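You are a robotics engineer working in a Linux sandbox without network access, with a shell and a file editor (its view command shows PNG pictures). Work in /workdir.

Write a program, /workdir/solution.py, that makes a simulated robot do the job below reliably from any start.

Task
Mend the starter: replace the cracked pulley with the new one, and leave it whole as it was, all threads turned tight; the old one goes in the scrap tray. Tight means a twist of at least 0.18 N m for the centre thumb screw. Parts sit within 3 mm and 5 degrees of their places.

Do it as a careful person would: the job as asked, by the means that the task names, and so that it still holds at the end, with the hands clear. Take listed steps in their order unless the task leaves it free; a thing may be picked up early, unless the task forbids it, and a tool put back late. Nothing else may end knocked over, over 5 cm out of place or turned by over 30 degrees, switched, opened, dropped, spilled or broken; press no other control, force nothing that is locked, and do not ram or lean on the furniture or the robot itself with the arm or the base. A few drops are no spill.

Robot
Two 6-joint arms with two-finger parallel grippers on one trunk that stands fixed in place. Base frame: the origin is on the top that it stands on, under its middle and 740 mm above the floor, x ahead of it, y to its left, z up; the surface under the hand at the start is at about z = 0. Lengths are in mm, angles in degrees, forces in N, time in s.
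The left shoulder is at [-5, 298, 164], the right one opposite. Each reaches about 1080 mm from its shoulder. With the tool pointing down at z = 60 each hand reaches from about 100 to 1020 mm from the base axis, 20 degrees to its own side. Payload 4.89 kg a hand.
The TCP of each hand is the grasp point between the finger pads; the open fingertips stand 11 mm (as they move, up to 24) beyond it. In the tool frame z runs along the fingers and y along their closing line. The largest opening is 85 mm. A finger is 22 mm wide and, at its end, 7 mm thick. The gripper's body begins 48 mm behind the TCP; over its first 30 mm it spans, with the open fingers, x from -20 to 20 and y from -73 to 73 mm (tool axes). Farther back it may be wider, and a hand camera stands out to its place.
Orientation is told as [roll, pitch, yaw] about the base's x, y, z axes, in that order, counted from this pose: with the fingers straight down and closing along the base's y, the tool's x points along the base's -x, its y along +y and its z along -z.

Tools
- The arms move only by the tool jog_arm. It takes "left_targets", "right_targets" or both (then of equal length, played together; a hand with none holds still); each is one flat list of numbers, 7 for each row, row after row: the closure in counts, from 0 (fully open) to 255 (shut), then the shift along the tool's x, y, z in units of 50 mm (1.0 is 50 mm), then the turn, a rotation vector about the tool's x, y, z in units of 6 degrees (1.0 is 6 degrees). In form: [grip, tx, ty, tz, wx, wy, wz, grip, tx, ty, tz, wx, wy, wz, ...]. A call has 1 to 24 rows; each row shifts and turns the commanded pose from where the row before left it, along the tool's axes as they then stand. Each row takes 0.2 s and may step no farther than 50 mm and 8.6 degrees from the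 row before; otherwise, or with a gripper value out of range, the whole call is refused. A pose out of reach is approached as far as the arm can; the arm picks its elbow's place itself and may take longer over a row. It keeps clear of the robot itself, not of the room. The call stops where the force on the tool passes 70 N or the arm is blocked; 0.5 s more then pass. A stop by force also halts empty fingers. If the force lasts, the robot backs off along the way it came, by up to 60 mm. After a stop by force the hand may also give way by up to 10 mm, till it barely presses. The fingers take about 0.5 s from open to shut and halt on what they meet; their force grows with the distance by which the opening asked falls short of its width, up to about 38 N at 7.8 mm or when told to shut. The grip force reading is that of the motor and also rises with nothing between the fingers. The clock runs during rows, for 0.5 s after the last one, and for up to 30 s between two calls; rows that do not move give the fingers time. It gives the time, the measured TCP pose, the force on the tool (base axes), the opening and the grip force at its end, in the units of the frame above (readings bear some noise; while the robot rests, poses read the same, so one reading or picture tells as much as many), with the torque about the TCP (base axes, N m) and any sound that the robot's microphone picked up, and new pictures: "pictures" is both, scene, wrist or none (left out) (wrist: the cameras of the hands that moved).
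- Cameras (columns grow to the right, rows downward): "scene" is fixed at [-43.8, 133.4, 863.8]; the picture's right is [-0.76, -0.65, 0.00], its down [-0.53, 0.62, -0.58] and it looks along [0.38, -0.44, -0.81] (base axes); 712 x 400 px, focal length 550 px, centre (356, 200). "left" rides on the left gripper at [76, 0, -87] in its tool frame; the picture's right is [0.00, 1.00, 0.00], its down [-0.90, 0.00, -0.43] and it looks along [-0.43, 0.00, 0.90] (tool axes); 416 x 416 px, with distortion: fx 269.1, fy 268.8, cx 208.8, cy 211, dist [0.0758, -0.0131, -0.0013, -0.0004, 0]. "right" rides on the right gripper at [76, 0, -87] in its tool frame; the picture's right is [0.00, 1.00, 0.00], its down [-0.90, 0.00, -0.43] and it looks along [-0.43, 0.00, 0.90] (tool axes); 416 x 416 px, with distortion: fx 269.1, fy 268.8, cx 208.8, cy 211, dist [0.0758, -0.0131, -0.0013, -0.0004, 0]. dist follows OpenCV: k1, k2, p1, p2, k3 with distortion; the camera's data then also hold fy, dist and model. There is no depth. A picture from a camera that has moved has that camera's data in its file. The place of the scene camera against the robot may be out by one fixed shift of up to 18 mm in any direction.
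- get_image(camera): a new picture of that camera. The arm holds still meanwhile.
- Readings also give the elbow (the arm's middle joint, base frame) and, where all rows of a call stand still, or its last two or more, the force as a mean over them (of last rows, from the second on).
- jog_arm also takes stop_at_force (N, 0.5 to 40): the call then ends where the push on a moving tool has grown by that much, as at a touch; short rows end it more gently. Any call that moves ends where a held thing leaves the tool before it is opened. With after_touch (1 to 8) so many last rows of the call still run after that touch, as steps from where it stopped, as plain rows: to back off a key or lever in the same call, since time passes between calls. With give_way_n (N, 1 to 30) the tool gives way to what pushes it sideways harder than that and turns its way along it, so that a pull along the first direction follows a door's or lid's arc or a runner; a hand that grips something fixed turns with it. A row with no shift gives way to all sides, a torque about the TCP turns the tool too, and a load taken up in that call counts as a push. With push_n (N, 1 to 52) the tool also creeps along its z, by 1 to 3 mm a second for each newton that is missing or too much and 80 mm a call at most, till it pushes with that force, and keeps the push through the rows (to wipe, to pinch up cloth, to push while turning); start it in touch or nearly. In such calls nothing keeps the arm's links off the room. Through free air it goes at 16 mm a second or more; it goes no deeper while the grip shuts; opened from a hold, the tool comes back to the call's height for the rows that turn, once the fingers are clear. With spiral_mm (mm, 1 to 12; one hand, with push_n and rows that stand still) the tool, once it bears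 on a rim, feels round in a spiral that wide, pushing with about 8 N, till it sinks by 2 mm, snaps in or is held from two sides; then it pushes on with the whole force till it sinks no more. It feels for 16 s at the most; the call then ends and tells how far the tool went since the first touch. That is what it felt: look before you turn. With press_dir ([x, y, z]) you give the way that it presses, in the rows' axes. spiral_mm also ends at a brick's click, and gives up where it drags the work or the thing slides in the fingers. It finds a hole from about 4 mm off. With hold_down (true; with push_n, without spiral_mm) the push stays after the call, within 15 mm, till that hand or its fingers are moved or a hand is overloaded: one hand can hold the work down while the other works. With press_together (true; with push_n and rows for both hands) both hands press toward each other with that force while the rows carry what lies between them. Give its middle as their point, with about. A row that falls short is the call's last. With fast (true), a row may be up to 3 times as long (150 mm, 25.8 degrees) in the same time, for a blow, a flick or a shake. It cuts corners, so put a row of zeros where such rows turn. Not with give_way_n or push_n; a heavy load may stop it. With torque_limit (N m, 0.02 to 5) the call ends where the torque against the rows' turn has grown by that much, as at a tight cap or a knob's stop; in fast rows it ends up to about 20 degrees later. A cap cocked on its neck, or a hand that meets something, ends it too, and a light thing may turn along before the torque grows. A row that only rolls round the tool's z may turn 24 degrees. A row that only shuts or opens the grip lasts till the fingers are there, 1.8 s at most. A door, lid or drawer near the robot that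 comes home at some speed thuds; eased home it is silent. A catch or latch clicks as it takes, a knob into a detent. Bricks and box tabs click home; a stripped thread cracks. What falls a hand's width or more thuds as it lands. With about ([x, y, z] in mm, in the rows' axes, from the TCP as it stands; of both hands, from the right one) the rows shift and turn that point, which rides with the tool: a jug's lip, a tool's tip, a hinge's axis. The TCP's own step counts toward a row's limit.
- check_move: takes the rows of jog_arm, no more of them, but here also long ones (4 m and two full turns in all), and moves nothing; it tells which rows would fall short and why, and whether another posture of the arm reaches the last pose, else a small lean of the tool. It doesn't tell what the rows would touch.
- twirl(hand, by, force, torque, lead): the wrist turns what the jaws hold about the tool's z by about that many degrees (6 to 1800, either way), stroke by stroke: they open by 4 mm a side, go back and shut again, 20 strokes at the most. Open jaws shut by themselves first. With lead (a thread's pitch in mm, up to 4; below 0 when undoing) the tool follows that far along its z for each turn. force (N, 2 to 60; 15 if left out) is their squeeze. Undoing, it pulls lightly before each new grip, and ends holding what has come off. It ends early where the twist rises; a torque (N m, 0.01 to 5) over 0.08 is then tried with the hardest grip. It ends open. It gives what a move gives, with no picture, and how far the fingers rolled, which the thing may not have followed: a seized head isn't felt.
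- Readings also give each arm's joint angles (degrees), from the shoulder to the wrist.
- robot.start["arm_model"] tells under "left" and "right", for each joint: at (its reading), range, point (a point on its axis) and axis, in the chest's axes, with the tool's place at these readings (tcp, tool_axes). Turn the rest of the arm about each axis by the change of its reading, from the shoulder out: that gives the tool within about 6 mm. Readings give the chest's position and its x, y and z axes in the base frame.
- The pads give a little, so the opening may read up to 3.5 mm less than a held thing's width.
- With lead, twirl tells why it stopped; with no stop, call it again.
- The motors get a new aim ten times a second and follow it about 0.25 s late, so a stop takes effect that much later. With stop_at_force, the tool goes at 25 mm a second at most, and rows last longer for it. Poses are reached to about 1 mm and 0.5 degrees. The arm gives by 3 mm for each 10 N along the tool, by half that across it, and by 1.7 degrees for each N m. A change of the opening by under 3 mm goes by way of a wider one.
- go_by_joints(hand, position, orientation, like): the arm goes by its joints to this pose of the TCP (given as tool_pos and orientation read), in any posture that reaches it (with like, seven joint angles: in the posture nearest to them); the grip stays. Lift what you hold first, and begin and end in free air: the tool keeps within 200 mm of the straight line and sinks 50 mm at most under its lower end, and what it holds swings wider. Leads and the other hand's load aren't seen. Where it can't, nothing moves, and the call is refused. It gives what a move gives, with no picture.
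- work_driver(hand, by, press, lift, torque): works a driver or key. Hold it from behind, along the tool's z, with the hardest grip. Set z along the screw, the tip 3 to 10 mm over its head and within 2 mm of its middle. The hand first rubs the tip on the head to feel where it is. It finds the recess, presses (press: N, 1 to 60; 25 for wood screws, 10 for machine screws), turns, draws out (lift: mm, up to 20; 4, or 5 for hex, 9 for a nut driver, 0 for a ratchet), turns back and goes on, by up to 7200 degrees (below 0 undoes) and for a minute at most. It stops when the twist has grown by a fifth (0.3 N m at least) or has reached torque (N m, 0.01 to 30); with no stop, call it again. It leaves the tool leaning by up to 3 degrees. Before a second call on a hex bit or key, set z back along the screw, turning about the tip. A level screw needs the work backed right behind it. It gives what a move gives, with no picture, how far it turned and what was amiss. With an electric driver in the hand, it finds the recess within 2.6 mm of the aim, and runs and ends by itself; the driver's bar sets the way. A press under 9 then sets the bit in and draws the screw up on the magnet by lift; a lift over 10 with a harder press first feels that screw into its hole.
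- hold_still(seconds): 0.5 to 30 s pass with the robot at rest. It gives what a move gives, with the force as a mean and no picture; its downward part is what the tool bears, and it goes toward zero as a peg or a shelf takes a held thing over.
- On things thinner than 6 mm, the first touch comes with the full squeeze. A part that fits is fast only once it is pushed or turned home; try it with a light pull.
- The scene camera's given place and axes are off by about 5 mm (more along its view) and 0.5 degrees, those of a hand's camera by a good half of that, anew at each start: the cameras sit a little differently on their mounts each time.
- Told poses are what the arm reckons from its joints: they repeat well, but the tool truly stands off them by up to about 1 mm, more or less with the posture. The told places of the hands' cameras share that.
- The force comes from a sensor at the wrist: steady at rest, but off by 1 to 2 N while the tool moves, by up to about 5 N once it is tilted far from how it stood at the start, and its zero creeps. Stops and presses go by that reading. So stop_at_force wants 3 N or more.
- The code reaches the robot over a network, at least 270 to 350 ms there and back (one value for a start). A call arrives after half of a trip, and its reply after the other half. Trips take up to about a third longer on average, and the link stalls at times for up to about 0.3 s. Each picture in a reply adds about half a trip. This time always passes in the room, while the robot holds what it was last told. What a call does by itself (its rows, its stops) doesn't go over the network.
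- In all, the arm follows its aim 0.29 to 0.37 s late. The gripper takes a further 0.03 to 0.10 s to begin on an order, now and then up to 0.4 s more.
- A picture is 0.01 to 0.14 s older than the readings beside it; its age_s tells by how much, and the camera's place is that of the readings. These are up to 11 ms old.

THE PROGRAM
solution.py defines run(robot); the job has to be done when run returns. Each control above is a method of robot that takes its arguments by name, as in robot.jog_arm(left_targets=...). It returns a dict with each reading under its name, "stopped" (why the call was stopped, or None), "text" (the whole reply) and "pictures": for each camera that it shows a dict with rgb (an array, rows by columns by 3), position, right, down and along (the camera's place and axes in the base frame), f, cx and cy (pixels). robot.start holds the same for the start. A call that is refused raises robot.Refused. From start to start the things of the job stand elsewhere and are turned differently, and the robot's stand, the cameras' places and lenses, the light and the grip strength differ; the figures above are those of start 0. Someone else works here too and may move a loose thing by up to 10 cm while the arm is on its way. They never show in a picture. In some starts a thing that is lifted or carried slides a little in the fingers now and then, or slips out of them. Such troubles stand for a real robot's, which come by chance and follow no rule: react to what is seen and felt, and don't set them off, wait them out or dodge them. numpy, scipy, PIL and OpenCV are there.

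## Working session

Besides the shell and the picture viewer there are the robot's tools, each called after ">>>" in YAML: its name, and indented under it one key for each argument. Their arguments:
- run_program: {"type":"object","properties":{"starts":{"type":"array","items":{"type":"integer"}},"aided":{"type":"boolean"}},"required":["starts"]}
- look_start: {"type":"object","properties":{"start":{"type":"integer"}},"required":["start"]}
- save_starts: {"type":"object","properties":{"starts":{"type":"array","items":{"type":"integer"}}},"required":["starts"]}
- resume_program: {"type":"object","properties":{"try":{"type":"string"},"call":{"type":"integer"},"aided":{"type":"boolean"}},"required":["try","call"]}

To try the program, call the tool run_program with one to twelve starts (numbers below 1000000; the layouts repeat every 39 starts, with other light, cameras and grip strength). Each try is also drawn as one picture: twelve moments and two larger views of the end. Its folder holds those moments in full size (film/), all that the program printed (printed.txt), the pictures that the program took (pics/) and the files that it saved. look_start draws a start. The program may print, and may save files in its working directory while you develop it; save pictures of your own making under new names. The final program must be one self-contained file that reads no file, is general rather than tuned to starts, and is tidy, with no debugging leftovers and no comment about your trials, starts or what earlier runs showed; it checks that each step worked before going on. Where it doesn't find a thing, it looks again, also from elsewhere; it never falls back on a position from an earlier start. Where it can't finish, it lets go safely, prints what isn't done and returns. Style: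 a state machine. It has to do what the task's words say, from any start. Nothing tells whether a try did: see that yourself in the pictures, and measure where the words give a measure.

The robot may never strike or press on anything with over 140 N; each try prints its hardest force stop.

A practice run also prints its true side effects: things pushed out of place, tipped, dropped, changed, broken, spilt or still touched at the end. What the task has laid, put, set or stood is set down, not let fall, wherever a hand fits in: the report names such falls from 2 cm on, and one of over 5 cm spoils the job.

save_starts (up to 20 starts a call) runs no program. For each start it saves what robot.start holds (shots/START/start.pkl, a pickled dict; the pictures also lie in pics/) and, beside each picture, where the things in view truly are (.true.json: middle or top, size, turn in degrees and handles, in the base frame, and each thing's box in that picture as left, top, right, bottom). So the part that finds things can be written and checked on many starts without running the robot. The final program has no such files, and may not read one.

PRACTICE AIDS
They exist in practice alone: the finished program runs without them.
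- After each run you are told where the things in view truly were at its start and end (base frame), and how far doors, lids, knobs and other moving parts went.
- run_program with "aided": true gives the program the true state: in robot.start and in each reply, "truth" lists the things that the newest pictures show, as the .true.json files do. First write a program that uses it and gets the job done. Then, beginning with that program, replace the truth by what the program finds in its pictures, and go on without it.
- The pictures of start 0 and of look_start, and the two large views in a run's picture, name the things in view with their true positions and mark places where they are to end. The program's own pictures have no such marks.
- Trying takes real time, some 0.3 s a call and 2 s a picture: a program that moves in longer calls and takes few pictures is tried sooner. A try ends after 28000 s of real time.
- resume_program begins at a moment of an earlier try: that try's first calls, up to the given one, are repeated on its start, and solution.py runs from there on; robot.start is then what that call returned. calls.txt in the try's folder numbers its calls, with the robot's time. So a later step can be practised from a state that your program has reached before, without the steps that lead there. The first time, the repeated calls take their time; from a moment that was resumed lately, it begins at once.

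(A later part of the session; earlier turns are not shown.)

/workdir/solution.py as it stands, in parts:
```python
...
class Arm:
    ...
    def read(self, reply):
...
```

```bash
cd /workdir && sed -n 800,1150p solution.py
```

```text
    def look(self):
        picture = self.robot.get_image(camera=self.side)['pictures'][self.side]
        told, self.looks = camera_frame(picture), self.looks + 1
        self.camera_to_hand = nudged(self.camera_to_hand, change_between(told @ self.camera_to_hand, self.frame) / self.looks)
        self.frame = told @ self.camera_to_hand
        self.at = stance_of(self.frame, self.at[5])
        if self.bench is None:
            self.bench = bench_colour(picture['rgb'])
        held = None if self.load is None else (self.load.part, self.load.frame)
        return View(picture, self.bench, self.mount, self.frame, self.width, held)


# ---------------------------------------------------------------- the workplace

class Thing:
    """A part and where it is: in the base frame, or against the thing or hand that bears it."""

    def __init__(self, part, offset=None, base=None):
        self.part, self.offset, self.base = part, offset, base
        self.fallen = False     # it may lie anywhere and any way up

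    @property
    def frame(self):
        return self.offset if self.base is None else self.base.frame @ self.offset

    @property
    def position(self):
        return self.frame[:3, 3]

    @property
    def middle(self):
        return carried_by(self.frame, self.part.middle)

    @property
    def corners(self):
        return carried_by(self.frame, self.part.corners)

    @property
    def in_doubt(self):
        return self.fallen or isinstance(self.base, Thing) and self.base.in_doubt

    @property
    def in_hand(self):
        return isinstance(self.base, Arm) or isinstance(self.base, Thing) and self.base.in_hand

    def put(self, frame, base=None):
        self.offset, self.base = frame if base is None else np.linalg.inv(base.frame) @ frame, base

    def distance(self, points):
        """About how far the nearest of some points is from the thing; below 0 if it is inside."""
        local = carried_by(np.linalg.inv(self.frame), points)
        return min(solid.distance(local).min() for solid in self.part.solids)


@dataclass
class Seat:
    """Where a thing is to go."""
    base: Thing         # None for the bare bench
    offset: np.ndarray
    period: float       # the turn after which it fits again; 0 if any way round will do
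    entry: float = 0.0  # how far above its seat it may first touch
    play: float = 2.5   # how far from it it may end
    bears: bool = True  # whether the thing is known by the base's pose from then on

    @property
    def frame(self):
        return self.offset if self.base is None else self.base.frame @ self.offset

    def turns(self):
        return np.arange(0, 360, self.period or 15)

    def holds(self, thing):
        if thing.in_hand or thing.in_doubt:
            return False
        change = change_between(self.frame, thing.frame)
        return np.linalg.norm(change[:3]) < self.play and (not self.period or abs(wrapped(change[5], self.period)) < 3.5)


def distances(mask):
    """For each cell of a map, how far it is to the nearest one outside a mask."""
    return cv2.distanceTransform(mask.astype(np.uint8), cv2.DIST_L2, 5) * Room.CELL


class Room:
    """A map of where the bench is bare, where the mat lies, where anything else is and how high that may stand."""
    CELL, TALL = 5.0, 285.0

    def __init__(self):
        self.grid = level_grid((250, -250), 600, self.CELL)
        self.bare, self.mat, self.clutter = np.zeros((3, *self.grid.shape[:2]), bool)
        self.height = np.full(self.grid.shape[:2], self.TALL, np.float32)

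    def cell(self, points):
        index = np.round((np.asarray(points)[..., :2] - self.grid[0, 0]) / self.CELL).astype(int).clip(0, len(self.grid) - 1)
        return index[..., 0], index[..., 1]

    def within(self, centre, radius):
        return np.linalg.norm(self.grid - centre[:2], axis=2) < radius

    def under(self, thing, margin=0.0):
        return self.within(thing.middle, np.linalg.norm((thing.corners - thing.middle)[:, :2], axis=1).max() + margin)

    def add(self, view, things):
        """A line of sight that ends on the bench, the mat or a known thing runs through free air."""
        self.bare |= view.plan('bench', self.grid, 0)[0] > 0.5
        self.mat |= cv2.morphologyEx(view.plan('dark', self.grid, MAT_TOP)[0], cv2.MORPH_OPEN, np.ones((3, 3))) > 0.2
        blocked = ((view.hue('bench') < 0.3) & (view.hue('dark') < 0.3)).astype(np.uint8)
        for thing in things:
            if thing.position[2] == 0:
                self.bare |= self.under(thing, 10)
            else:
                self.mat |= self.under(thing, 10)
            rim = np.array([(thing.part.radius + 8) * heading(a) + [0, 0, z] for a in range(0, 360, 20) for z in (0, thing.part.corners[:, 2].max())])
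            cv2.fillConvexPoly(blocked, cv2.convexHull(view.project(rim + thing.position).astype(np.int32)), 0)
        self.clutter = distances(self.bare | self.mat) < 1.5 * self.CELL
        for operation, size in ((cv2.MORPH_OPEN, 4), (cv2.MORPH_CLOSE, 21), (cv2.MORPH_OPEN, 21)):
            blocked = cv2.morphologyEx(blocked, operation, cv2.getStructuringElement(cv2.MORPH_ELLIPSE, (size, size)))
        for z in np.arange(0, self.TALL, 25):
            points = np.dstack([self.grid, np.full(self.height.shape, z)])
            free = view.sees(points) & (view.sample(view.project(points), blocked) == 0)
            self.height[free] = np.minimum(self.height[free], z)

    def heights(self, things=()):
        """The height map with known things on it, all grown by a margin."""
        heights = self.height.copy()
        for thing in things:
            near = self.under(thing)
            heights[near] = np.maximum(heights[near], thing.corners[:, 2].max())
        return cv2.dilate(heights, cv2.getStructuringElement(cv2.MORPH_ELLIPSE, (5, 5)))

    def lowest(self, heights, arm, stances):
        """For each stance, the least TCP height at which the hand and its load clear the map."""
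        finger, tip = arm.width / 2 + 8, -fingertip_depth(arm.width)
        outline = [(x, s * y, z) for s in (1, -1) for x, y, z in
                   ((11, finger, tip), (-11, finger, tip), (20, 73, 35), (-20, 73, 35), (-100, 22, 62), (55, 25, 125), (55, 50, 260))]
        if arm.load is not None:
            outline += [*carried_by(arm.load.offset, arm.load.part.corners[::2])]
        points = np.array([carried_by(frame_of(st * [1, 1, 0, 1, 1, 1]), outline) for st in stances])
        return (heights[self.cell(points)] - points[..., 2]).max(axis=1)


# ---------------------------------------------------------------- finding, picking and placing

HIGH = 330.0        # a TCP height that clears everything on the bench
LOW_THINGS = 38.0   # what is no higher may be missing from the map
HOVER = 45.0        # over a grip, to look at the thing
PARKING = {'left': (-20, 450), 'right': (-150, 520)}        # bearing and distance from the arm's foot
LOOKOUTS = {'left': [((280, 60), -90), ((280, -120), -90), ((280, -300), -90), ((470, -260), -90),
                     ((200, -150), -150), ((420, -420), -90), ((450, -50), 0), ((250, 100), -170)],
            'right': [((200, -740), 30), ((340, -600), 60), ((380, -400), 90), ((300, -190), 130), ((480, -650), 90), ((470, -200), 130)]}


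def grip_frame(thing, turn, lean):
    """The hand's frame for a grip: turned against the thing, and leaning about its closing line.

    The more it leans, the nearer to the pads' low corners it holds the thing, so that these go no deeper.
    """
    grip = thing.part.grip
    sine, cosine = abs(math.sin(math.radians(lean))), math.cos(math.radians(lean))
    aside = np.clip(11 - (grip.depth - 2 * cosine) / max(sine, 1e-6), 0, 9)
    height = (grip.depth - (11 - aside) * sine) / cosine
    return nudged(nudged(nudged(thing.frame, [*grip.point, 0, 0, turn]), [0, 0, 0, 0, lean, 0]),
                  [-math.copysign(aside, lean), 0, fingertip_depth(grip.width) - height, 0, 0, 0])


class Handling:
    """What both arms can do with the things on the bench."""

    def __init__(self, robot):
        self.left, self.right = Arm(robot, 'left'), Arm(robot, 'right')
        self.room = Room()
        self.things = []

    def other(self, arm):
        return self.right if arm is self.left else self.left

    def standing(self):
        return [thing for thing in self.things if not thing.in_hand]

    # ---- getting about

    def detours(self, arm, start, goal):
        """Ways from one stance to another, as the stances between: straight, by a place to turn, or round the arm's foot."""
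        ways = [[], [stance(start[:3], goal[5])], [stance(goal[:3], start[5])]]
        middle = (start[:3] + goal[:3]) / 2
        for away in (90, 170):
            aside = middle + away * heading(self.other(arm).bearing(middle))
            ways.append([stance(aside, start[5]), stance(aside, goal[5])])
        first, sweep = arm.bearing(start), arm.bearing(goal) - arm.bearing(start)
        near, far = gap(start, arm.base), gap(goal, arm.base)
        for radius in ((near + far) / 2, 265, 300) if abs(sweep) > 30 else ():
            ways.append([stance(arm.base + np.interp(t, (0, 0.25, 0.75, 1), (near, radius, radius, far)) * heading(first + t * sweep),
                                start[5] + t * (goal[5] - start[5])) for t in np.linspace(0, 1, math.ceil(abs(sweep) / 20) + 1)[1:-1]])
        return ways

    def route(self, arm, goal, then=()):
        """The lowest clear path to a stance from which the stances `then` are in reach too, or None."""
        start, other = arm.aim, self.other(arm)
        if not all(arm.may_stand(st, other) for st in (goal, *then)):
            return None
        heights = self.room.heights(self.standing()).clip(LOW_THINGS)
        options = []
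        for between in self.detours(arm, start, goal):
            way = np.array([start, *between, goal])
            run = np.cumsum([0, *(np.linalg.norm(np.diff(way[:, :2], axis=0), axis=1) + np.linalg.norm(np.diff(way[:, 3:], axis=0), axis=1) + 1e-3)])
            marks = np.union1d(run, np.arange(0, run[-1], 15))
            passed = np.column_stack([np.interp(marks, run, column) for column in way.T])
            clear = maximum_filter1d(self.room.lowest(heights, arm, passed) + 10, 3)
            clear[[0, -1]] = np.maximum(clear[[0, -1]], (start[2], goal[2]))
            for floor in (clear, np.maximum(clear, HIGH))[:1 + (clear.min() < HIGH)]:
                corners = taut_line(marks, floor)
                passed[:, 2] = np.interp(marks, marks[corners], floor[corners])
                options.append((run[-1] + 4 * floor.max(), passed.copy(), np.union1d(corners, np.searchsorted(marks, run))))
        paths = ([*passed[corners], goal] for _, passed, corners in sorted(options, key=lambda option: option[0])
                 if all(arm.may_stand(st, other) for st in passed[1:]))
        for path in islice(paths, 8):
            reached = arm.reaches([*path, *then])
            if reached == len(path) + len(then):
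                return path
            if reached >= len(path) or reached == len(path) - 1 and path[-2][2] > goal[2]:
                break
        return None

    def travel(self, arm, goal):
        path = self.route(arm, goal)
        if path is None or not arm.follow(path):
            raise Trouble(f'the {arm.side} arm does not get to {np.round(goal[:3])}')

    def park(self, arm):
        bearing, distance = PARKING[arm.side]
        self.travel(arm, stance([*(arm.base + distance * heading(bearing))[:2], HIGH], arm.at[5] + bearing - arm.bearing(arm.at)))

    def can_work_at(self, arm, st):
        """Whether a stance is in reach from above, with some room for corrections."""
        inward = heading(self.other(arm).bearing(st) if arm is self.left else arm.bearing(st))
        nearer = st + [*(-3 * inward[:2]), -3, 0, 0, 0]
        return self.route(arm, raised(st, HOVER), [st, turned(nearer, 3), turned(nearer, -3)]) is not None

    def awkwardness(self, arm, st, heights):
        """A cost for working at a stance: the hand near something tall, or its camera toward the other arm."""
        other = self.other(arm)
        crowding = max(0.0, 1 - (gap(st, other.base) - 130) / 130)
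        return (0.03 * min(100.0, max(0.0, self.room.lowest(heights, arm, [st])[0] - st[2] - 30))
                + 3 * crowding * (1 + math.cos(math.radians(st[5] - other.bearing(st)))))

    # ---- looking

    def recognise(self, arm, view, thing):
        """Correct a thing's pose from a picture.  Returns whether the picture shows it."""
        part, freedom = thing.part, ON_A_SURFACE if arm.calibrated else AT_ANY_HEIGHT
        if thing.base is not None:
            if not self.recognise(arm, view, thing.base):
                return False
            if part is PAWL:
                fits = [match(view, part, thing.frame, 2, 8, freedom)]
            else:
                fits = [refine([view], part, thing.frame, (0.5, 0.5, 0.2, 0, 0, 1.5))]
                if not part.period or fits[0].quality < 0.6:
                    return fits[0].quality > 0.55 or view.shows_colour(part, thing.frame)
        else:
            fits = [match(view, part, thing.frame, 8, 12, freedom)]
            if fits[0].quality < 0.72:
                fits = [fit for fit in discover(view, part, thing.position, 170, thing.position[2], freedom)
                        if fit.quality > 0.75 and fit.cover > 0.3] + fits
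        if fits[0].quality < 0.6 or fits[0].cover < 0.15:
            return False
        self.accept(thing, fits[0], thing.position[2])
        return True

    @staticmethod
    def accept(thing, fit, z):
        """Take over a fit, keeping the known height and, of the turns that look alike, the one nearest to the last."""
        yaw = yaw_of(fit.frame)
        if thing.offset is not None:
            yaw = yaw_of(thing.frame) + (wrapped(yaw - yaw_of(thing.frame), thing.part.period) if thing.part.period else 0)
        thing.put(pose([*fit.frame[:2, 3], z], yaw), thing.base)

    def look_from(self, arm, position, yaw):
        """A picture with the hand upright at a place, or None if that is out of reach."""
        for st in sorted(arm.ways(pose(position, yaw)), key=lambda st: abs(st[5] - arm.at[5])):
            path = self.route(arm, st)
            if path is not None and arm.follow(path):
                return arm.look()
        return None

    def look_down_on(self, arm, point, height, back):
        """Yield pictures of a point from above, each from another side: from higher up over things, and never over the unknown."""
        stances = [stance([*(point + back * heading(yaw))[:2], height], yaw) for yaw in arm.at[5] + np.array([0, -80, 80, 160, -160, -40, 40])]
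        lowest = self.room.lowest(self.room.heights(), arm, stances)
        for z, st in sorted(zip(lowest.clip(height + 20), stances), key=lambda pair: pair[0]):
            if z < max(Room.TALL - 70, height + 21) and (view := self.look_from(arm, [*st[:2], z - 20], st[5])):
                yield view

    def look_about(self, arm):
        """Yield pictures of the bench from high up."""
        for point, yaw in LOOKOUTS[arm.side]:
            if view := self.look_from(arm, [*point, HIGH], yaw):
                yield view

    @staticmethod
    def sighting(views, part, z):
        """The best fit of a part anywhere in these pictures, or None."""
        fits = [fit for view in views for fit in discover(view, part, (250, -250), 520, z, AT_ANY_HEIGHT)
                if fit.quality > 0.75 and fit.cover > 0.22]
        return max(fits, default=None, key=lambda fit: sum(other.quality ** 4 * other.cover for other in fits
                                                           if gap(other.frame[:3, 3], fit.frame[:3, 3]) < 15))

    def scan(self, arm, wanted):
        """Look about until each wanted thing is seen, at the height given with it, and map the bench on the way."""
        views, missing = [], dict(wanted)
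        for view in self.look_about(arm):
            views.append(view)
            if len(views) >= 4:
                for thing, z in list(missing.items()):
                    if fit := self.sighting(views, thing.part, z):
                        self.accept(thing, fit, missing.pop(thing))
                if not missing:
                    break
        if missing:
            raise Trouble('not to be seen: ' + ', '.join(thing.part.name for thing in missing))
        self.things += [thing for thing in wanted if thing not in self.things]
        for view in views:
            self.room.add(view, self.things)

    def find(self, arm, thing):
        """Look for a thing that is not where it was thought to be: first round about there, then everywhere."""
        for height, back in ((150, 60), (270, 40)):
            for view in islice(self.look_down_on(arm, thing.position, height, back), 2):
                if self.recognise(arm, view, thing):
                    return
        if thing.base is not None:
            was = thing.position
            self.find(arm, thing.base)
            if gap(was, thing.position) > 15:
                return
        else:
            for view in self.look_about(arm):
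                if fit := self.sighting([view], thing.part, thing.position[2]):
                    self.accept(thing, fit, thing.position[2])
                    return
        thing.fallen = thing.part.grip is not None
        raise Trouble(f'the {thing.part.name} is not to be seen')

    def calibrate(self, arm, thing):
        """Find how the camera truly sits on the hand, from pictures of one thing with the wrist turned all ways."""
        arm.open_to(FULL_OPENING, later=True)
        views, frames, places = [], [], [(0, 105), (55, 135), (25, 200)]
        wrists = sorted((-130, -65, 0, 65, 130), reverse=arm.wrist_at(arm.at) > 0)
        for index, wrist in enumerate(wrists):
            yaw = arm.wrist_sense * (wrist - arm.wrist_at(stance(thing.position, 0)))
```

```bash
cd /workdir && sed -n 1150,1480p solution.py
```

```text
            yaw = arm.wrist_sense * (wrist - arm.wrist_at(stance(thing.position, 0)))
            for back, z in places[index % 2:] + places[:index % 2]:
                if view := self.look_from(arm, [*(thing.position + back * heading(yaw))[:2], z], yaw):
                    if not self.recognise(arm, view, thing):
                        self.find(arm, thing)
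                        raise Trouble(f'the {thing.part.name} was not where it had been')
                    views.append(view)
                    frames.append(refine([view], thing.part, thing.frame, AT_ANY_HEIGHT, reaches=(8, 5, 3, 2)).frame)
                    break
        fit = refine(views, thing.part, thing.frame, (30, 30, 0.01, 0, 0, 30), mount_freedom=(2, 2, 4, 0.2, 0.2, 0.2), seeds=frames)
        if len(views) < 3 or fit.quality < 0.7:
            raise Trouble(f'the pictures of the {thing.part.name} do not agree')
        arm.mount, arm.calibrated = fit.mount, True
        self.accept(thing, fit, thing.position[2])

    @staticmethod
    def check_load(arm, view):
        """Measure how the held thing sits in the fingers; it may have slid down in them."""
        thing = arm.load
        axes = nudged(arm.frame, [0, 0, 5 - fingertip_depth(arm.width), 0, 0, 0])
        fits = [(refine([view], thing.part, pose((0, 0, -slid)) @ thing.frame, (0.7, 0.4, 0.7, 0, 0.5, 2), axes, reaches=(3, 2, 2)), slid)
                for slid in np.arange(0, 14, 1.5)]
        fit, _ = max(fits, key=lambda pair: pair[0].quality - 0.015 * pair[1])
        if fit.quality > 0.4:
            thing.put(fit.frame, arm)
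        return fit.quality

    # ---- picking and placing

    def placings(self, arm, seat, in_hand, from_yaw, heights):
        """(cost, turn on the seat, stance) for each way to set a thing on a seat, the cheapest first."""
        options = []
        for turn in seat.turns():
            for st in arm.ways(nudged(seat.frame, [0, 0, 0, 0, 0, turn]) @ np.linalg.inv(in_hand)):
                if arm.may_stand(st, self.other(arm)):
                    options.append((abs(st[5] - from_yaw) / 100 + self.awkwardness(arm, st, heights), turn, st))
        return sorted(options, key=lambda option: option[0])

    def choose_grip(self, arm, thing, seat, grips):
        """The best of some grips (turn, lean) and its stance, if possible such that the thing can be set on its seat too."""
        heights, options, placings = self.room.heights(), [], {}
        for turn, lean in grips:
            hand = grip_frame(thing, turn, lean)
            for st in (st for st in arm.ways(hand) if arm.may_stand(st, self.other(arm))):
                cost = abs(st[5] - arm.at[5]) / 100 + self.awkwardness(arm, st, heights) + abs(lean) / 4
                ends = []
                if seat is not None:
                    kind = (lean, st[5]) if seat.period else lean
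                    if kind not in placings:
                        placings[kind] = self.placings(arm, seat, np.linalg.inv(hand) @ thing.frame, st[5], heights)
                    ends = placings[kind]
                    cost += ends[0][0] if ends else 50
                options.append((cost, turn, lean, st, ends))
        fallback, hopeless = None, []
        for _, turn, lean, st, ends in sorted(options, key=lambda option: option[0]):
            if (fallback is None or ends and not any(ends is known for known in hopeless)) and self.can_work_at(arm, st):
                if seat is None or any(self.can_work_at(arm, end) for _, _, end in ends[:8]):
                    return turn, lean, st
                fallback = fallback or (turn, lean, st)
                hopeless.append(ends)
        if fallback is None:
            raise OutOfReach(f'the {thing.part.name} is out of reach')
        return fallback

    def hover_over(self, arm, thing, seat=None, grips=None):
        """Bring the open hand over a thing and see it there.  Returns the stance in which to grip it."""
        arm.open_to(thing.part.grip.opening, later=True)
        for _ in range(4):
            turn, lean, planned = self.choose_grip(arm, thing, seat, grips or product(thing.part.grip.turns, (0, -12, 12)))
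            self.travel(arm, raised(planned, HOVER))
            if not self.recognise(arm, arm.look(), thing):
                self.find(arm, thing)
                continue
            st = stance_of(grip_frame(thing, turn, lean), planned[5])
            if gap(st, planned) < 8 and abs(st[5] - planned[5]) < 8:
                return st
        thing.fallen = thing.base is None
        raise Trouble(f'the {thing.part.name} does not stay where it was seen')

    @staticmethod
    def descend(arm, st):
        """Lower the open hand round a thing."""
        arm.move(raised(st, 30))
        if not arm.move(st, step=5, stop_at_force=7) and arm.at[2] > st[2] + 4:
            arm.move(raised(arm.aim, HOVER))
            raise Trouble('the fingers met something on their way down')

    @staticmethod
    def take_hold(arm, thing, grip):
        """Note a thing as held, centred between the fingers."""
        offset = np.linalg.inv(arm.frame) @ thing.frame
        offset[1, 3] -= carried_by(offset, grip.point)[1]
        thing.offset, thing.base, arm.load, arm.grip = offset, arm, thing, grip

    def pick(self, arm, thing, st, grip):
        """Grip a thing at a stance and lift it a little."""
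        self.descend(arm, st)
        arm.open_to(grip.squeeze, later=True)
        arm.rest()
        if abs(arm.width - grip.width) > 0.5 * (grip.width - grip.squeeze):
            arm.open_to(grip.opening, later=True)
            arm.move(raised(arm.aim, HOVER))
            thing.fallen |= thing.base is None
            raise Trouble(f'the fingers did not close on the {thing.part.name}')
        frame, base = thing.frame, thing.base
        self.take_hold(arm, thing, grip)
        if not arm.move(raised(arm.aim, 12), step=4, stop_at_force=10):
            arm.move(st, step=4, stop_at_force=15)
            self.let_go(arm, frame, base)
            raise Trouble(f'the {thing.part.name} does not come free')

    @staticmethod
    def lower(arm, st, seat):
        """Feel the held thing down to a stance.  Returns whether it has got there."""
        if not arm.move(np.array([*st[:2], arm.aim[2], *st[3:]]), raised(st, seat.entry + 4), step=5, stop_at_force=7):
            return False
        free = arm.force[2]
        for depth in (2, 4.5, 7):
            if not arm.move(raised(st, -depth), step=1.3, stop_at_force=4) or arm.force[2] - free > 1.5:
                break
        for radius in (0, 0.8, 1.5) if seat.entry else ():
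            if arm.at[2] - st[2] < 2:
                break
            here = np.array([*st[:2], arm.aim[2], *st[3:]])
            twist = 2 * radius if seat.period else 0
            circle = [here + [*(radius * heading(a))[:2], 0, 0, 0, twist * math.sin(math.radians(2 * a))] for a in range(0, 450, 45)]
            arm.play(sum(arm.rows([here, *circle, here], 3, 4), []) + [arm.row()] * 6, here,
                     push_n=5, press_dir=[float(value) for value in -TOOL_AXES @ arm.frame[2, :3]])
            arm.aim[2] = arm.at[2] - 5 * GIVE
        return abs(arm.at[2] - st[2]) < (2 if seat.entry else 6)

    @staticmethod
    def let_go(arm, frame, base=None):
        thing, arm.load = arm.load, None
        thing.put(frame, base)
        arm.ease()
        arm.open_to(arm.grip.opening, later=True)
        arm.move(raised(arm.aim, HOVER))

    def place(self, arm, seat):
        """Set the held thing on a seat.  Returns whether that has worked; if not, the thing is still held."""
        thing = arm.load
        for _ in range(5):
            options = self.placings(arm, seat, thing.offset, arm.at[5], self.room.heights())
            turn, planned = next(((turn, st) for _, turn, st in options if self.can_work_at(arm, st)), (None, None))
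            if planned is None:
                return False
            hover = max(seat.entry + 12, LOW_THINGS + 10 - seat.frame[2, 3])
            self.travel(arm, raised(planned, hover))
            view = arm.look()
            self.check_load(arm, view)
            if seat.base is not None and not self.recognise(arm, view, seat.base):
                self.find(arm, seat.base)
                continue
            frame = nudged(seat.frame, [0, 0, 0, 0, 0, turn])
            st = stance_of(frame @ np.linalg.inv(thing.offset), planned[5])
            if gap(st, planned) > 8 or abs(st[5] - planned[5]) > 8:
                continue
            if self.lower(arm, st, seat):
                self.let_go(arm, frame, seat.base if seat.bears else None)
                return True
            arm.move(raised(st, hover), step=10)
            if seat.base is None:
                self.room.bare &= ~self.room.within(frame[:3, 3], thing.part.radius + 30)
                return False
        return False

    def room_for(self, thing):
        """A map of how far it is to anything but the bare bench and this thing."""
        bare = self.room.bare.copy()
        for other in self.standing():
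            if other is not thing and not other.in_doubt and other.base is not thing:
                bare &= ~self.room.under(other, 5)
        return distances(bare)

    def bench_seats(self, thing, near, arms, extra_room=0.0):
        """Yield bare spots of the bench near a point, clear of everything, where all these arms can work."""
        room, from_tall = self.room_for(thing), distances(self.room.height < 120)
        cost = np.linalg.norm(self.room.grid - near[:2], axis=2) + 2 * (150 + 1.5 * extra_room - from_tall).clip(0)
        cost += 3 * (thing.part.radius + 35 + extra_room - room).clip(0)
        for arm in (self.left, self.right):
            cost += 3 * ((310 if arm in arms else 240) - np.linalg.norm(self.room.grid - arm.base[:2], axis=2)).clip(0)
        cost += 3 * (200 - np.linalg.norm(self.room.grid, axis=2)).clip(0)
        cost[room < thing.part.radius + 15] = np.inf
        for _ in range(8):
            spot = self.room.grid[np.unravel_index(cost.argmin(), cost.shape)]
            if np.isfinite(cost.min()) and self.can_work_at(arms[0], stance([*spot, 25], arms[0].bearing(spot))):
                yield Seat(None, pose([*spot, 0]), 0, play=10)
            cost[self.room.within(spot, 50 + extra_room / 2)] = np.inf

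    def bench_seat(self, thing, near, arms):
        for seat in self.bench_seats(thing, near, arms):
            return seat
        raise Trouble(f'there is no room on the bench for the {thing.part.name}')

    def resting_place(self, arm, thing):
        """Where a thing can be set down for a while, turned so that other grips come within the wrist's range."""
        spot = self.bench_seat(thing, thing.position, [arm]).frame[:3, 3]
        return Seat(None, pose(spot, yaw_of(thing.frame) + 60), 120)

    def transfer(self, arm, thing, seat):
        """Take a thing to its seat and see that it is there.  If it won't go there, set it down to be gripped anew."""
        if not seat.holds(thing):
            if arm.load is not thing:
                self.pick(arm, thing, self.hover_over(arm, thing, seat), thing.part.grip)
            if not self.place(arm, seat):
                self.place(arm, self.resting_place(arm, thing))
                raise Trouble(f'the {thing.part.name} does not go into its place from this grip')
        if not self.recognise(arm, arm.look(), thing):
            self.find(arm, thing)
        if not seat.holds(thing):
            raise Trouble(f'the {thing.part.name} does not sit right')


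# ---------------------------------------------------------------- things that have fallen

LEAN_RANGE = (-35, 67)      # of the hand near the bench: camera down, camera up


def hand_points(grip):
    """Points on the hand's surface, with the fingers anywhere between open and all but shut on a grip."""
    tip, outer, across = -fingertip_depth(grip.width), grip.opening / 2 + 7, np.linspace(-11, 11, 5)
    half = [*product(across, np.linspace(grip.width / 2 + 2, outer, 4), (tip, tip + 6)),
            *((x, outer + 0.8 * (z - 6), tip + z) for x in across for z in (10, 14, 18, 23, 28)),
            *product((-20, 20), range(0, 74, 18), (35, 78)), *product((-100, -75), (0, 22), [62]),
            *((x, y, z) for z in range(90, 300, 25) for x, y in ((52, 0), (36, 36), (-36, 36)))]
    return np.vstack([half, np.multiply(half, (1, -1, 1))])


def fallen_grips(thing):
    """Yield the ways to grip a thing as it lies, across a level line: cost, grip, the hand's frame, its lean afterward.

    Leaning the hand about that line turns the thing toward the upright, by a quarter turn at a time.
    """
    part, axis = thing.part, thing.frame[:3, 2]
    needed = min(tilt_of(thing.frame), 62 if part is PAWL else 90)
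    flat = part is not PAWL and abs(axis[2]) > 0.999
    turns = product(range(0, 360, 30 if flat else 90), (0, -14, 14) if part is PAWL else (0,))
    for (turn, skew), (rank, solid) in product(turns, enumerate(part.solids)):
        rights, level = flat or turn % 180 > 0, pose(yaw=hinge_of(part, thing.frame) + turn + skew)
        corners = carried_by(np.linalg.inv(level) @ thing.frame, solid.corners if rights else part.corners)
        ends = [corners[side * corners[:, 1] > (side * corners[:, 1]).max() - 2] for side in (1, -1)]
        middle, width = (middle_of(ends[0]) + middle_of(ends[1])) / 2, np.ptp(corners[:, 1])
        middle[1], cost = middle_of(corners)[1], abs(skew) / 4 + rank
        if not 9 < width < 70 or rank and not rights:
            continue
        grip = Grip(carried_by(np.linalg.inv(thing.frame) @ level, middle), 0, (), width, 1.1 * width + 7, width - 7)
        tilt = wrapped(direction_of((axis[2], axis @ level[:3, 0])) + 1) - 1
        for lean, aside, depth in product(range(-30, 46, 15), (0, -7, 7), (6, 4.4, 3.4, 2.4)):
            hand = nudged(nudged(level, [*middle, 0, lean, 0]), [aside, 0, fingertip_depth(width) - depth, 0, 0, 0])
            after = np.clip(lean - rights * np.clip(tilt, -90, 90), *LEAN_RANGE)
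            missing = max(0, needed - abs(after - lean)) / 8
            strain = abs(lean) / 15 + max(0, after - 50) / 10 + abs(aside) / 5 + (6 - depth) / 2
            yield cost + missing + missing ** 2 / 3 + strain, grip, hand, after


class Salvage(Handling):
    """Finding a thing that has fallen, and bringing it upright onto the bare bench."""

    def crowding(self, hand, grip, floor, things):
        """How far the hand, with a margin, would reach below a floor or into some things.  Coming low over clutter adds up to 1."""
        points = carried_by(hand, hand_points(grip))
        near = [thing for thing in things if gap(thing.position, hand[:3, 3]) < 350]
        risk = (1 - points[self.room.clutter[self.room.cell(points)], 2] / (LOW_THINGS + 7)).max(initial=0)
        return risk + max(0.0, 1.5 - min([points[:, 2].min() - floor, *(thing.distance(points) for thing in near)]))

    def clears_tall_things(self, arm, st):
        """Whether the hand, the wrist and the forearm's end, which come low as the hand leans, stay off all that is mapped."""
        heights, (swing, wrist) = self.room.heights(), arm.swing_at(st)
        forearm = wrist + WRIST_OFFSET * arm.wrist_sense * heading(swing + 90)
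        return math.hypot(*st[3:5]) < 20 or self.room.lowest(heights, arm, [st])[0] < st[2] + 60 and all(
            heights[self.room.within(point, 50)].max() < point[2] - 20 for point in (wrist, forearm, forearm - WRIST_LINK * heading(swing)))

    def leads(self, arm, thing, others):
        """Yield points where a fallen thing may lie: round about where it fell, from above and aslant, then anywhere."""
        centre, low = thing.middle, self.room.heights() < 30
        if thing.corners[:, 2].min() < 15:
            yield centre
        for half, pictures in ((170, islice(self.look_down_on(arm, centre, 200, -30), 4)),
                               (110, islice(self.look_down_on(arm, centre, 130, -90), 5)), (400, self.look_about(arm))):
            views, grid = list(pictures), level_grid(centre, half, 4.0)
            fits = [lying([view for view in views if view.sees(point)], thing.part, point, others)
                    for point in blobs(views, thing.part, grid, low[self.room.cell(grid)], others)]
            for fit in sorted(fits, key=lambda fit: -fit.quality)[:3]:
                if fit.quality > 0.6 * FOUND:
                    yield carried_by(fit.frame, thing.part.middle)

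    def locate(self, arm, thing):
        """Find where and how a fallen thing lies, from slanting pictures all round it.  Returns these."""
        others = [(other.part, other.frame) for other in self.standing() if not other.in_doubt]
        arm.open_to(FULL_OPENING, later=True)
        for point in self.leads(arm, thing, others):
            views = list(islice(self.look_down_on(arm, point, 75 + point[2], -70), 4))
            if len(views) > 1 and (fit := lying(views, thing.part, point, others)).quality > FOUND:
                thing.put(fit.frame)
                return views
        raise Trouble(f'the {thing.part.name} is not to be found')

    def lies_ready(self, thing, views):
        """Whether a located thing stands upright and free on the bench.  If so, its exact pose is taken over."""
        upright = abs(thing.middle[2] - thing.part.middle[2]) < 8 and tilt_of(thing.frame) < 35
        if not upright or self.room_for(thing)[self.room.cell(thing.middle)] < thing.part.radius + 6:
            return False
        fits = [fit for view in views for fit in discover(view, thing.part, thing.middle, 12, 0)
                if fit.quality > 0.7 and fit.cover > 0.3 and gap(carried_by(fit.frame, thing.part.middle), thing.middle) < 4]
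        if fits:
            self.accept(thing, max(fits, key=lambda fit: fit.quality), 0)
        return bool(fits)

    def pick_fallen(self, arm, thing, tried):
        """Take up a located thing, by preference in a way not yet tried.  Returns the lean that rights it."""
        things = [thing, *(other for other in self.standing() if not other.in_doubt)]
        floor, heights, options = thing.corners[:, 2].min() - 1, self.room.heights(), []
        for cost, grip, hand, after in fallen_grips(thing):
            cost += 10 * self.crowding(hand, grip, floor, things)
            for st in (st for st in arm.ways(hand) if arm.may_stand(st, self.other(arm))):
                repeats = sum(8 * (np.linalg.norm(other - st) < 25) + 1.5 * (abs(other[4] - st[4]) < 5) for other in tried)
                options.append((cost + repeats + abs(st[5] - arm.at[5]) / 200, grip, st, after))
        options = sorted(options, key=lambda option: option[0])[:300]
        for _, grip, st, after in sorted(options, key=lambda option: option[0] + self.awkwardness(arm, option[2], heights))[:40]:
            if self.clears_tall_things(arm, st) and self.can_work_at(arm, st):
                arm.open_to(grip.opening, later=True)
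                self.travel(arm, raised(st, HOVER))
                tried.append(st)
                self.pick(arm, thing, st, grip)
                return after
        raise OutOfReach(f'the {thing.part.name} is out of reach')

    def set_down_leaning(self, arm, wanted):
        """Set the held thing on a clear spot of the bench, with the hand leaning as nearly as wanted as there is room for."""
        thing, heights = arm.load, self.room.heights()
```

```bash
cd /workdir && sed -n 1480,1800p solution.py
```

```text
        thing, heights = arm.load, self.room.heights()
        seats = list(self.bench_seats(thing, thing.position, [arm], abs(wanted) * 1.3))
        others = [other for other in self.standing() if not other.in_doubt]
        for lean, seat in product(np.linspace(wanted, arm.aim[4], 1 + int(abs(wanted - arm.aim[4]) / 7)), seats):
            hand = frame_of(np.array([0, 0, 0, 0, lean, 0]))
            corners = carried_by(hand @ thing.offset, thing.part.corners)
            foot = pose([*middle_of(corners)[:2], min(corners[:, 2].min(), carried_by(hand, hand_points(arm.grip))[:, 2].min())])
            clear = (st for _, _, st in self.placings(arm, seat, np.linalg.inv(hand) @ foot, arm.at[5], heights)
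                     if not self.crowding(frame_of(st), arm.grip, -2, others) and self.clears_tall_things(arm, st))
            for st in islice(clear, 4):
                if self.can_work_at(arm, st):
                    self.travel(arm, raised(st, LOW_THINGS + 10))
                    self.lower(arm, st, seat)
                    self.let_go(arm, thing.frame)
                    self.travel(arm, stance([*st[:2], 100], st[5]))
                    return
        raise Trouble(f'there is no way to set the {thing.part.name} down')


# ---------------------------------------------------------------- the job

class Repair(Salvage):
    """The job as a state machine.  Each state returns the next one, and may be entered again after trouble."""
    TRIES = 6                       # for each state
    REGRIPS = 10                    # for each fall
    PUSH, HARD_PUSH = 7.0, 13.0     # on the screw while turning it, so that the loose housing stays put
    TIGHT, TIGHT_AIM = 0.2, 0.235

    def __init__(self, robot):
        super().__init__(robot)
        self.housing, self.new, self.stand, self.tray = Thing(HOUSING), Thing(NEW_PULLEY), Thing(STAND), Thing(TRAY)
        self.old = Thing(OLD_PULLEY, pose((0, 0, PULLEY_SEAT)), self.housing)
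        self.plate = Thing(PLATE, pose((0, 0, PLATE_SEAT)), self.housing)
        self.screw = Thing(SCREW, pose((0, 0, SCREW_HOME)), self.housing)
        self.pawls = [Thing(PAWL, pin, self.old) for pin in PINS]
        self.pulley_seat = Seat(self.housing, pose((0, 0, PULLEY_SEAT)), 180, 33)
        self.pawl_seats = [Seat(self.new, pin, 360, 10) for pin in PINS]
        self.plate_seat = Seat(self.housing, pose((0, 0, PLATE_SEAT)), 0, 5)
        self.thread_seat = Seat(self.housing, pose((0, 0, THREAD_START)), 0, 6)
        self.stand_seat = Seat(self.stand, pose((0, 0, 8)), 0, 12, play=4, bears=False)
        self.tray_seat = Seat(self.tray, pose((0, 0, 4)), 0, play=20)
        self.wound = 0.0        # how far the screw has been turned in the present direction
        self.tightened = False
        self.interrupted, self.regrips = None, []       # after a fall: the state to go back to, the stances of the grips tried

    def run(self):
        state, troubles = self.park_right_arm, Counter()
        while state is not None:
            try:
                state = state()
            except Trouble as trouble:
                print(f'{state.__name__}: {trouble}')
                troubles[state] += 1
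                if self.fallen_thing() and self.interrupted is None:
                    self.interrupted, self.regrips = state, []
                if troubles[state] == self.TRIES:
                    state = self.give_up
                elif self.interrupted:
                    state = self.find_fallen

    def give_up(self):
        """Set down what is held, lift the hands clear and tell what is left to do."""
        for arm in (self.left, self.right):
            with suppress(Trouble):
                if arm.load is not None:
                    self.place(arm, self.resting_place(arm, arm.load))
            with suppress(Trouble):
                if arm.load is not None:
                    arm.move(raised(arm.aim, -arm.load.position[2] - 3), step=4, stop_at_force=5)
                    self.let_go(arm, arm.load.frame)
                arm.ease()
                arm.open_to(max(arm.opening, min(FULL_OPENING, arm.width + 10)), later=True)
                arm.move(raised(arm.aim, max(0.0, 150 - arm.aim[2])))
        done = {'fitting the new pulley': self.new.base is self.housing,
                'fitting the pawls': all(pawl.base is self.new for pawl in self.pawls),
                'closing the starter and tightening its screw': self.tightened,
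                'putting the old pulley in the scrap tray': self.old.base is self.tray}
        print('Not done: ' + '; '.join(step for step in done if not done[step]))

    def resting_place(self, arm, thing):
        return self.stand_seat if thing is self.screw else super().resting_place(arm, thing)

    # ---- after a fall

    def fallen_thing(self):
        return next((thing for thing in self.things if thing.fallen), None)

    def working_arm(self):
        return self.right if self.tightened else self.left

    def find_fallen(self):
        arm, thing = self.working_arm(), self.fallen_thing()
        if arm.load is not None:
            self.set_down_leaning(arm, arm.aim[4])
        views = self.locate(arm, thing)
        if thing is self.screw and tilt_of(thing.frame) < 20 and np.linalg.norm(thing.position - self.thread_seat.frame[:3, 3]) < 6:
            thing.put(self.thread_seat.frame, self.housing)
        elif not self.lies_ready(thing, views):
            return self.right_fallen
        thing.fallen = False
        return self.find_fallen if self.fallen_thing() else self.resume

    def right_fallen(self):
        arm, thing = self.working_arm(), self.fallen_thing()
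        if len(self.regrips) == self.REGRIPS:
            print(f'the {thing.part.name} does not come to stand upright')
            return self.give_up
        self.set_down_leaning(arm, self.pick_fallen(arm, thing, self.regrips))
        return self.find_fallen

    def resume(self):
        """Go on with the job, looking again at what the falling thing may have knocked off its place."""
        state, self.interrupted = self.interrupted, None
        if self.screw.base is self.housing:
            return self.undo_screw if state == self.stow_screw else state
        return {self.fit_plate: self.fit_pawls, self.start_screw: self.fit_plate}.get(state, state)

    # ---- getting ready

    def park_right_arm(self):
        self.park(self.right)
        return self.survey

    def survey(self):
        self.scan(self.left, {self.housing: MAT_TOP, self.new: 0, self.stand: 0})
        self.things += [self.old, self.plate, self.screw, *self.pawls]
        return self.calibrate_left

    def calibrate_left(self):
        self.calibrate(self.left, self.housing)
        return self.undo_screw

    # ---- turning the screw

    def straddle_screw(self):
        """Bring the open fingers round the screw's head.  Returns that stance and the yaws between which it can turn."""
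        arm = self.left
        roomy = [(turn, 0) for turn in ANY_WAY for st in arm.ways(grip_frame(self.screw, turn, 0))
                 if all(arm.may_stand(turned(st, angle), self.right) for angle in (-50, -25, 0, 25, 50))]
        st = self.hover_over(arm, self.screw, grips=roomy or [(turn, 0) for turn in ANY_WAY])
        st = stance([*self.screw.position[:2], grip_frame(self.screw, 0, 0)[2, 3] + THREAD_START - self.screw.offset[2, 3]], st[5])
        self.descend(arm, st)
        limits = []
        for sense in (-1, 1):
            sweep = [s for s in (turned(st, sense * a) for a in range(12, 290, 12)) if abs(arm.wrist_at(s)) < WRIST_RANGE]
            limits.append(st[5] + sense * max(0, 12 * arm.reaches(sweep) - 4))
        if limits[1] - limits[0] < 50:
            self.leave_screw(st)
            raise Trouble('there is no room to turn the screw')
        return st, limits[0], limits[1]

    def leave_screw(self, st):
        arm = self.left
        arm.ease()
        arm.open_to(SCREW.grip.opening, later=True)
        arm.roll(st[5] - arm.aim[5], later=True)
        arm.move(raised(st, HOVER))

    def grip_screw(self, st, yaw, squeeze):
        """Let go of the screw's head, turn the wrist to a yaw and grip the head anew."""
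        arm = self.left
        if arm.opening < SCREW.grip.width:
            arm.ease()
            arm.open_to(SCREW.grip.opening, later=True)
        arm.roll(yaw - arm.aim[5], later=True)
        arm.move(stance(st[:3], yaw), later=True)
        arm.open_to(squeeze)
        if abs(arm.width - SCREW.grip.width) > 2.5:
            self.leave_screw(st)
            raise Trouble('the fingers did not close on the screw')

    def turn_screw(self, angle, push=PUSH, **options):
        """Turn the gripped screw (above 0 undoes), pushing on it.  Returns whether the turn ran to its end."""
        yaw = self.left.at[5]
        whole = self.left.roll(angle, before=2, push_n=push, **options)
        turn = self.left.at[5] - yaw
        if not whole and 'torque_limit' not in options:
            self.leave_screw(self.left.at)
            raise Trouble('the hand is blocked while it turns the screw')
        self.wound += abs(turn)
        self.screw.offset[2, 3] = np.clip(self.screw.offset[2, 3] + THREAD_PITCH * turn / 360, SCREW_HOME, THREAD_START)
        return whole

    def run_screw_in(self, st, first, last):
        """Turn the screw in, briskly at first, until it begins to bear."""
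        arm = self.left
        while self.wound < FULL_TRAVEL + 1200:
            self.grip_screw(st, first, SCREW.grip.squeeze)
            brisk = min(first - last, FULL_TRAVEL - 330 - self.wound)
            if brisk > 10 and not self.turn_screw(-brisk, torque_limit=0.12):
                return
            if arm.aim[5] > last + 10 and not self.turn_screw(last - arm.aim[5], row_angle=7, torque_limit=0.09):
                return
        self.leave_screw(st)
        raise Trouble('the screw does not get tight')

    def pull_screw_tight(self, st, first, last):
        """Turn the screw on by small steps with the hardest grip.  Returns the greatest twist that it took."""
        arm = self.left
        self.grip_screw(st, first, 0)
        zero, twists = arm.twist, [0.0]
        while arm.aim[5] > last + 5 and max(twists) < self.TIGHT_AIM and sum(twist > 0.15 for twist in twists) < 6:
            self.turn_screw(-5, self.HARD_PUSH, after=4)
            twists.append(arm.twist - np.clip(zero, -0.01, 0.04))
            if len(twists) > 6 and max(twists) < 0.07:
                break
        return max(twists)

    # ---- taking the starter apart

    def undo_screw(self):
        arm = self.left
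        st, first, last = self.straddle_screw()
        enough = max(FULL_TRAVEL + 300, self.wound + 100)
        for _ in range(3):
            while self.wound < enough:
                self.grip_screw(st, first, 0 if self.wound == 0 else SCREW.grip.squeeze)
                if self.wound == 0:
                    self.turn_screw(40, self.HARD_PUSH, row_angle=8)
                self.turn_screw(min(last - arm.aim[5], enough - self.wound + 10))
            arm.ease()
            arm.rest()
            self.take_hold(arm, self.screw, SCREW.grip)
            self.screw.offset[:2, 3] = 0
            arm.move(raised(arm.aim, 3), step=1.5, later=True)
            arm.rest()
            if -arm.force[2] < 1.6:
                arm.move(raised(arm.aim, 12), step=4)
                return self.stow_screw
            arm.move(raised(arm.aim, -3), step=1.5)
            arm.load, self.screw.base, self.screw.offset = None, self.housing, pose((0, 0, THREAD_START))
            enough += 360
        self.leave_screw(st)
        raise Trouble('the screw does not come out of its thread')

    def stow_screw(self):
        self.transfer(self.left, self.screw, self.stand_seat)
        return self.remove_plate

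    def remove_plate(self):
        """The plate waits beyond the screw stand, out of the pulleys' way."""
        if self.plate.base is not None:
            beyond = self.stand.position + 90 * heading(direction_of(self.stand.position - self.new.position))
            self.transfer(self.left, self.plate, self.bench_seat(self.plate, beyond, [self.left]))
        return self.read_pulley

    def read_pulley(self):
        """The lugs look alike every third of a turn; the pawls on the old pulley tell which way the shaft's wings lie."""
        for view in self.look_down_on(self.left, self.housing.position, 120, 55):
            if self.recognise(self.left, view, self.housing):
                scores = {}
                for turn in (0, 120, 240):
                    pulley = nudged(self.housing.frame, [0, 0, PULLEY_SEAT, 0, 0, turn])
                    scores[turn] = min(match(view, PAWL, pulley @ pin, 2, 10).quality for pin in PINS)
                turn = max(scores, key=scores.get)
                if scores[turn] > 0.6:
                    self.housing.put(nudged(self.housing.frame, [0, 0, 0, 0, 0, turn]))
                    return self.remove_pulley
        raise Trouble('the pawls on the old pulley are not to be seen')

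    def remove_pulley(self):
        self.transfer(self.left, self.old, self.bench_seat(self.old, self.housing.position, [self.left, self.right]))
        return self.fit_pulley

    # ---- putting it together

    def fit_pulley(self):
        self.transfer(self.left, self.new, self.pulley_seat)
        return self.fit_pawls

    def fit_pawls(self):
        for pawl, seat in zip(self.pawls, self.pawl_seats):
            self.transfer(self.left, pawl, seat)
        return self.fit_plate

    def fit_plate(self):
        self.transfer(self.left, self.plate, self.plate_seat)
        return self.start_screw

    def start_screw(self):
        self.transfer(self.left, self.screw, self.thread_seat)
        self.wound = 0.0
        return self.tighten_screw

    def tighten_screw(self):
        st, last, first = self.straddle_screw()
        twist = 0.0
        while twist < 0.07:
            self.run_screw_in(st, first, last)
            twist = self.pull_screw_tight(st, first, last)
        self.leave_screw(st)
        if twist < self.TIGHT:
            raise Trouble(f'the screw took a twist of only {twist:.2f} N m')
        self.tightened = True
        self.recognise(self.left, self.left.look(), self.screw)
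        return self.park_left_arm

    # ---- clearing up

    def park_left_arm(self):
        self.park(self.left)
        return self.find_tray

    def find_tray(self):
        self.scan(self.right, {self.tray: 0})
        return self.calibrate_right

    def calibrate_right(self):
        self.calibrate(self.right, self.old)
        return self.scrap_pulley

    def scrap_pulley(self):
        self.transfer(self.right, self.old, self.tray_seat)
        self.right.move(raised(self.right.aim, 100))
        print('The starter is mended, and the old pulley is in the scrap tray.')
        return None


def run(robot):
    Repair(robot).run()
```

```bash
cd /workdir && cat > /tmp/unused.py <<'E'
import ast,re,collections
src=open('solution.py').read()
t=ast.parse(src)
words=collections.Counter(re.findall(r'[A-Za-z_][A-Za-z_0-9]*',src))
defs=[]
for n in ast.walk(t):
    if isinstance(n,(ast.FunctionDef,ast.ClassDef)): defs.append(n.name)
    elif isinstance(n,ast.Import): defs+= [a.asname or a.name for a in n.names]
    elif isinstance(n,ast.ImportFrom): defs+= [a.asname or a.name for a in n.names]
for n in t.body:
    if isinstance(n,ast.Assign):
        for x in ast.walk(n):
            if isinstance(x,ast.Name) and isinstance(x.ctx,ast.Store): defs.append(x.id)
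print('once:',[d for d in defs if words[d]<2])
# unused locals/args
for f in ast.walk(t):
    if isinstance(f,ast.FunctionDef):
        st={x.id for x in ast.walk(f) if isinstance(x,ast.Name) and isinstance(x.ctx,ast.Store)}|{a.arg for a in f.args.args}
        ld={x.id for x in ast.walk(f) if isinstance(x,ast.Name) and isinstance(x.ctx,ast.Load)}
        u=st-ld-{'_','self'}
        if u: print(f.name,u)
# attributes stored never loaded
sa={x.attr for x in ast.walk(t) if isinstance(x,ast.Attribute) and isinstance(x.ctx,ast.Store)}
la={x.attr for x in ast.walk(t) if isinstance(x,ast.Attribute) and isinstance(x.ctx,ast.Load)}
print('attrs',sa-la)
# undefined names
import builtins
allst={x.id for x in ast.walk(t) if isinstance(x,ast.Name) and isinstance(x.ctx,ast.Store)}|set(defs)|{a.arg for f in ast.walk(t) if isinstance(f,ast.arguments) for a in f.args+f.kwonlyargs+([f.vararg] if f.vararg else [])+([f.kwarg] if f.kwarg else [])}|{h.name for h in ast.walk(t) if isinstance(h,ast.ExceptHandler)}
print('undefined',{x.id for x in ast.walk(t) if isinstance(x,ast.Name) and isinstance(x.ctx,ast.Load)}-allst-set(dir(builtins)))
E
python3 /tmp/unused.py; grep -nE "truth|open\(|pickle|imwrite|imread|DEBUG|TODO|start [0-9]|trial|sleep" solution.py; grep -n "print(" solution.py; awk '{ if (length>140) print FILENAME": "FNR": "length }' solution.py
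```

```text
once: ['__post_init__']
attrs set()
undefined set()
1531:                print(f'{state.__name__}: {trouble}')
1557:        print('Not done: ' + '; '.join(step for step in done if not done[step]))
1585:            print(f'the {thing.part.name} does not come to stand upright')
1794:        print('The starter is mended, and the old pulley is in the scrap tray.')
solution.py: 246: 144
solution.py: 322: 144
solution.py: 460: 145
solution.py: 539: 142
solution.py: 584: 143
solution.py: 913: 150
solution.py: 1005: 149
solution.py: 1088: 143
```

```bash
cd /workdir && cp solution.py final_036.py && md5sum solution.py
```

```text
3624b62b5d0a0b308db1a1ef26c2e702  solution.py
```

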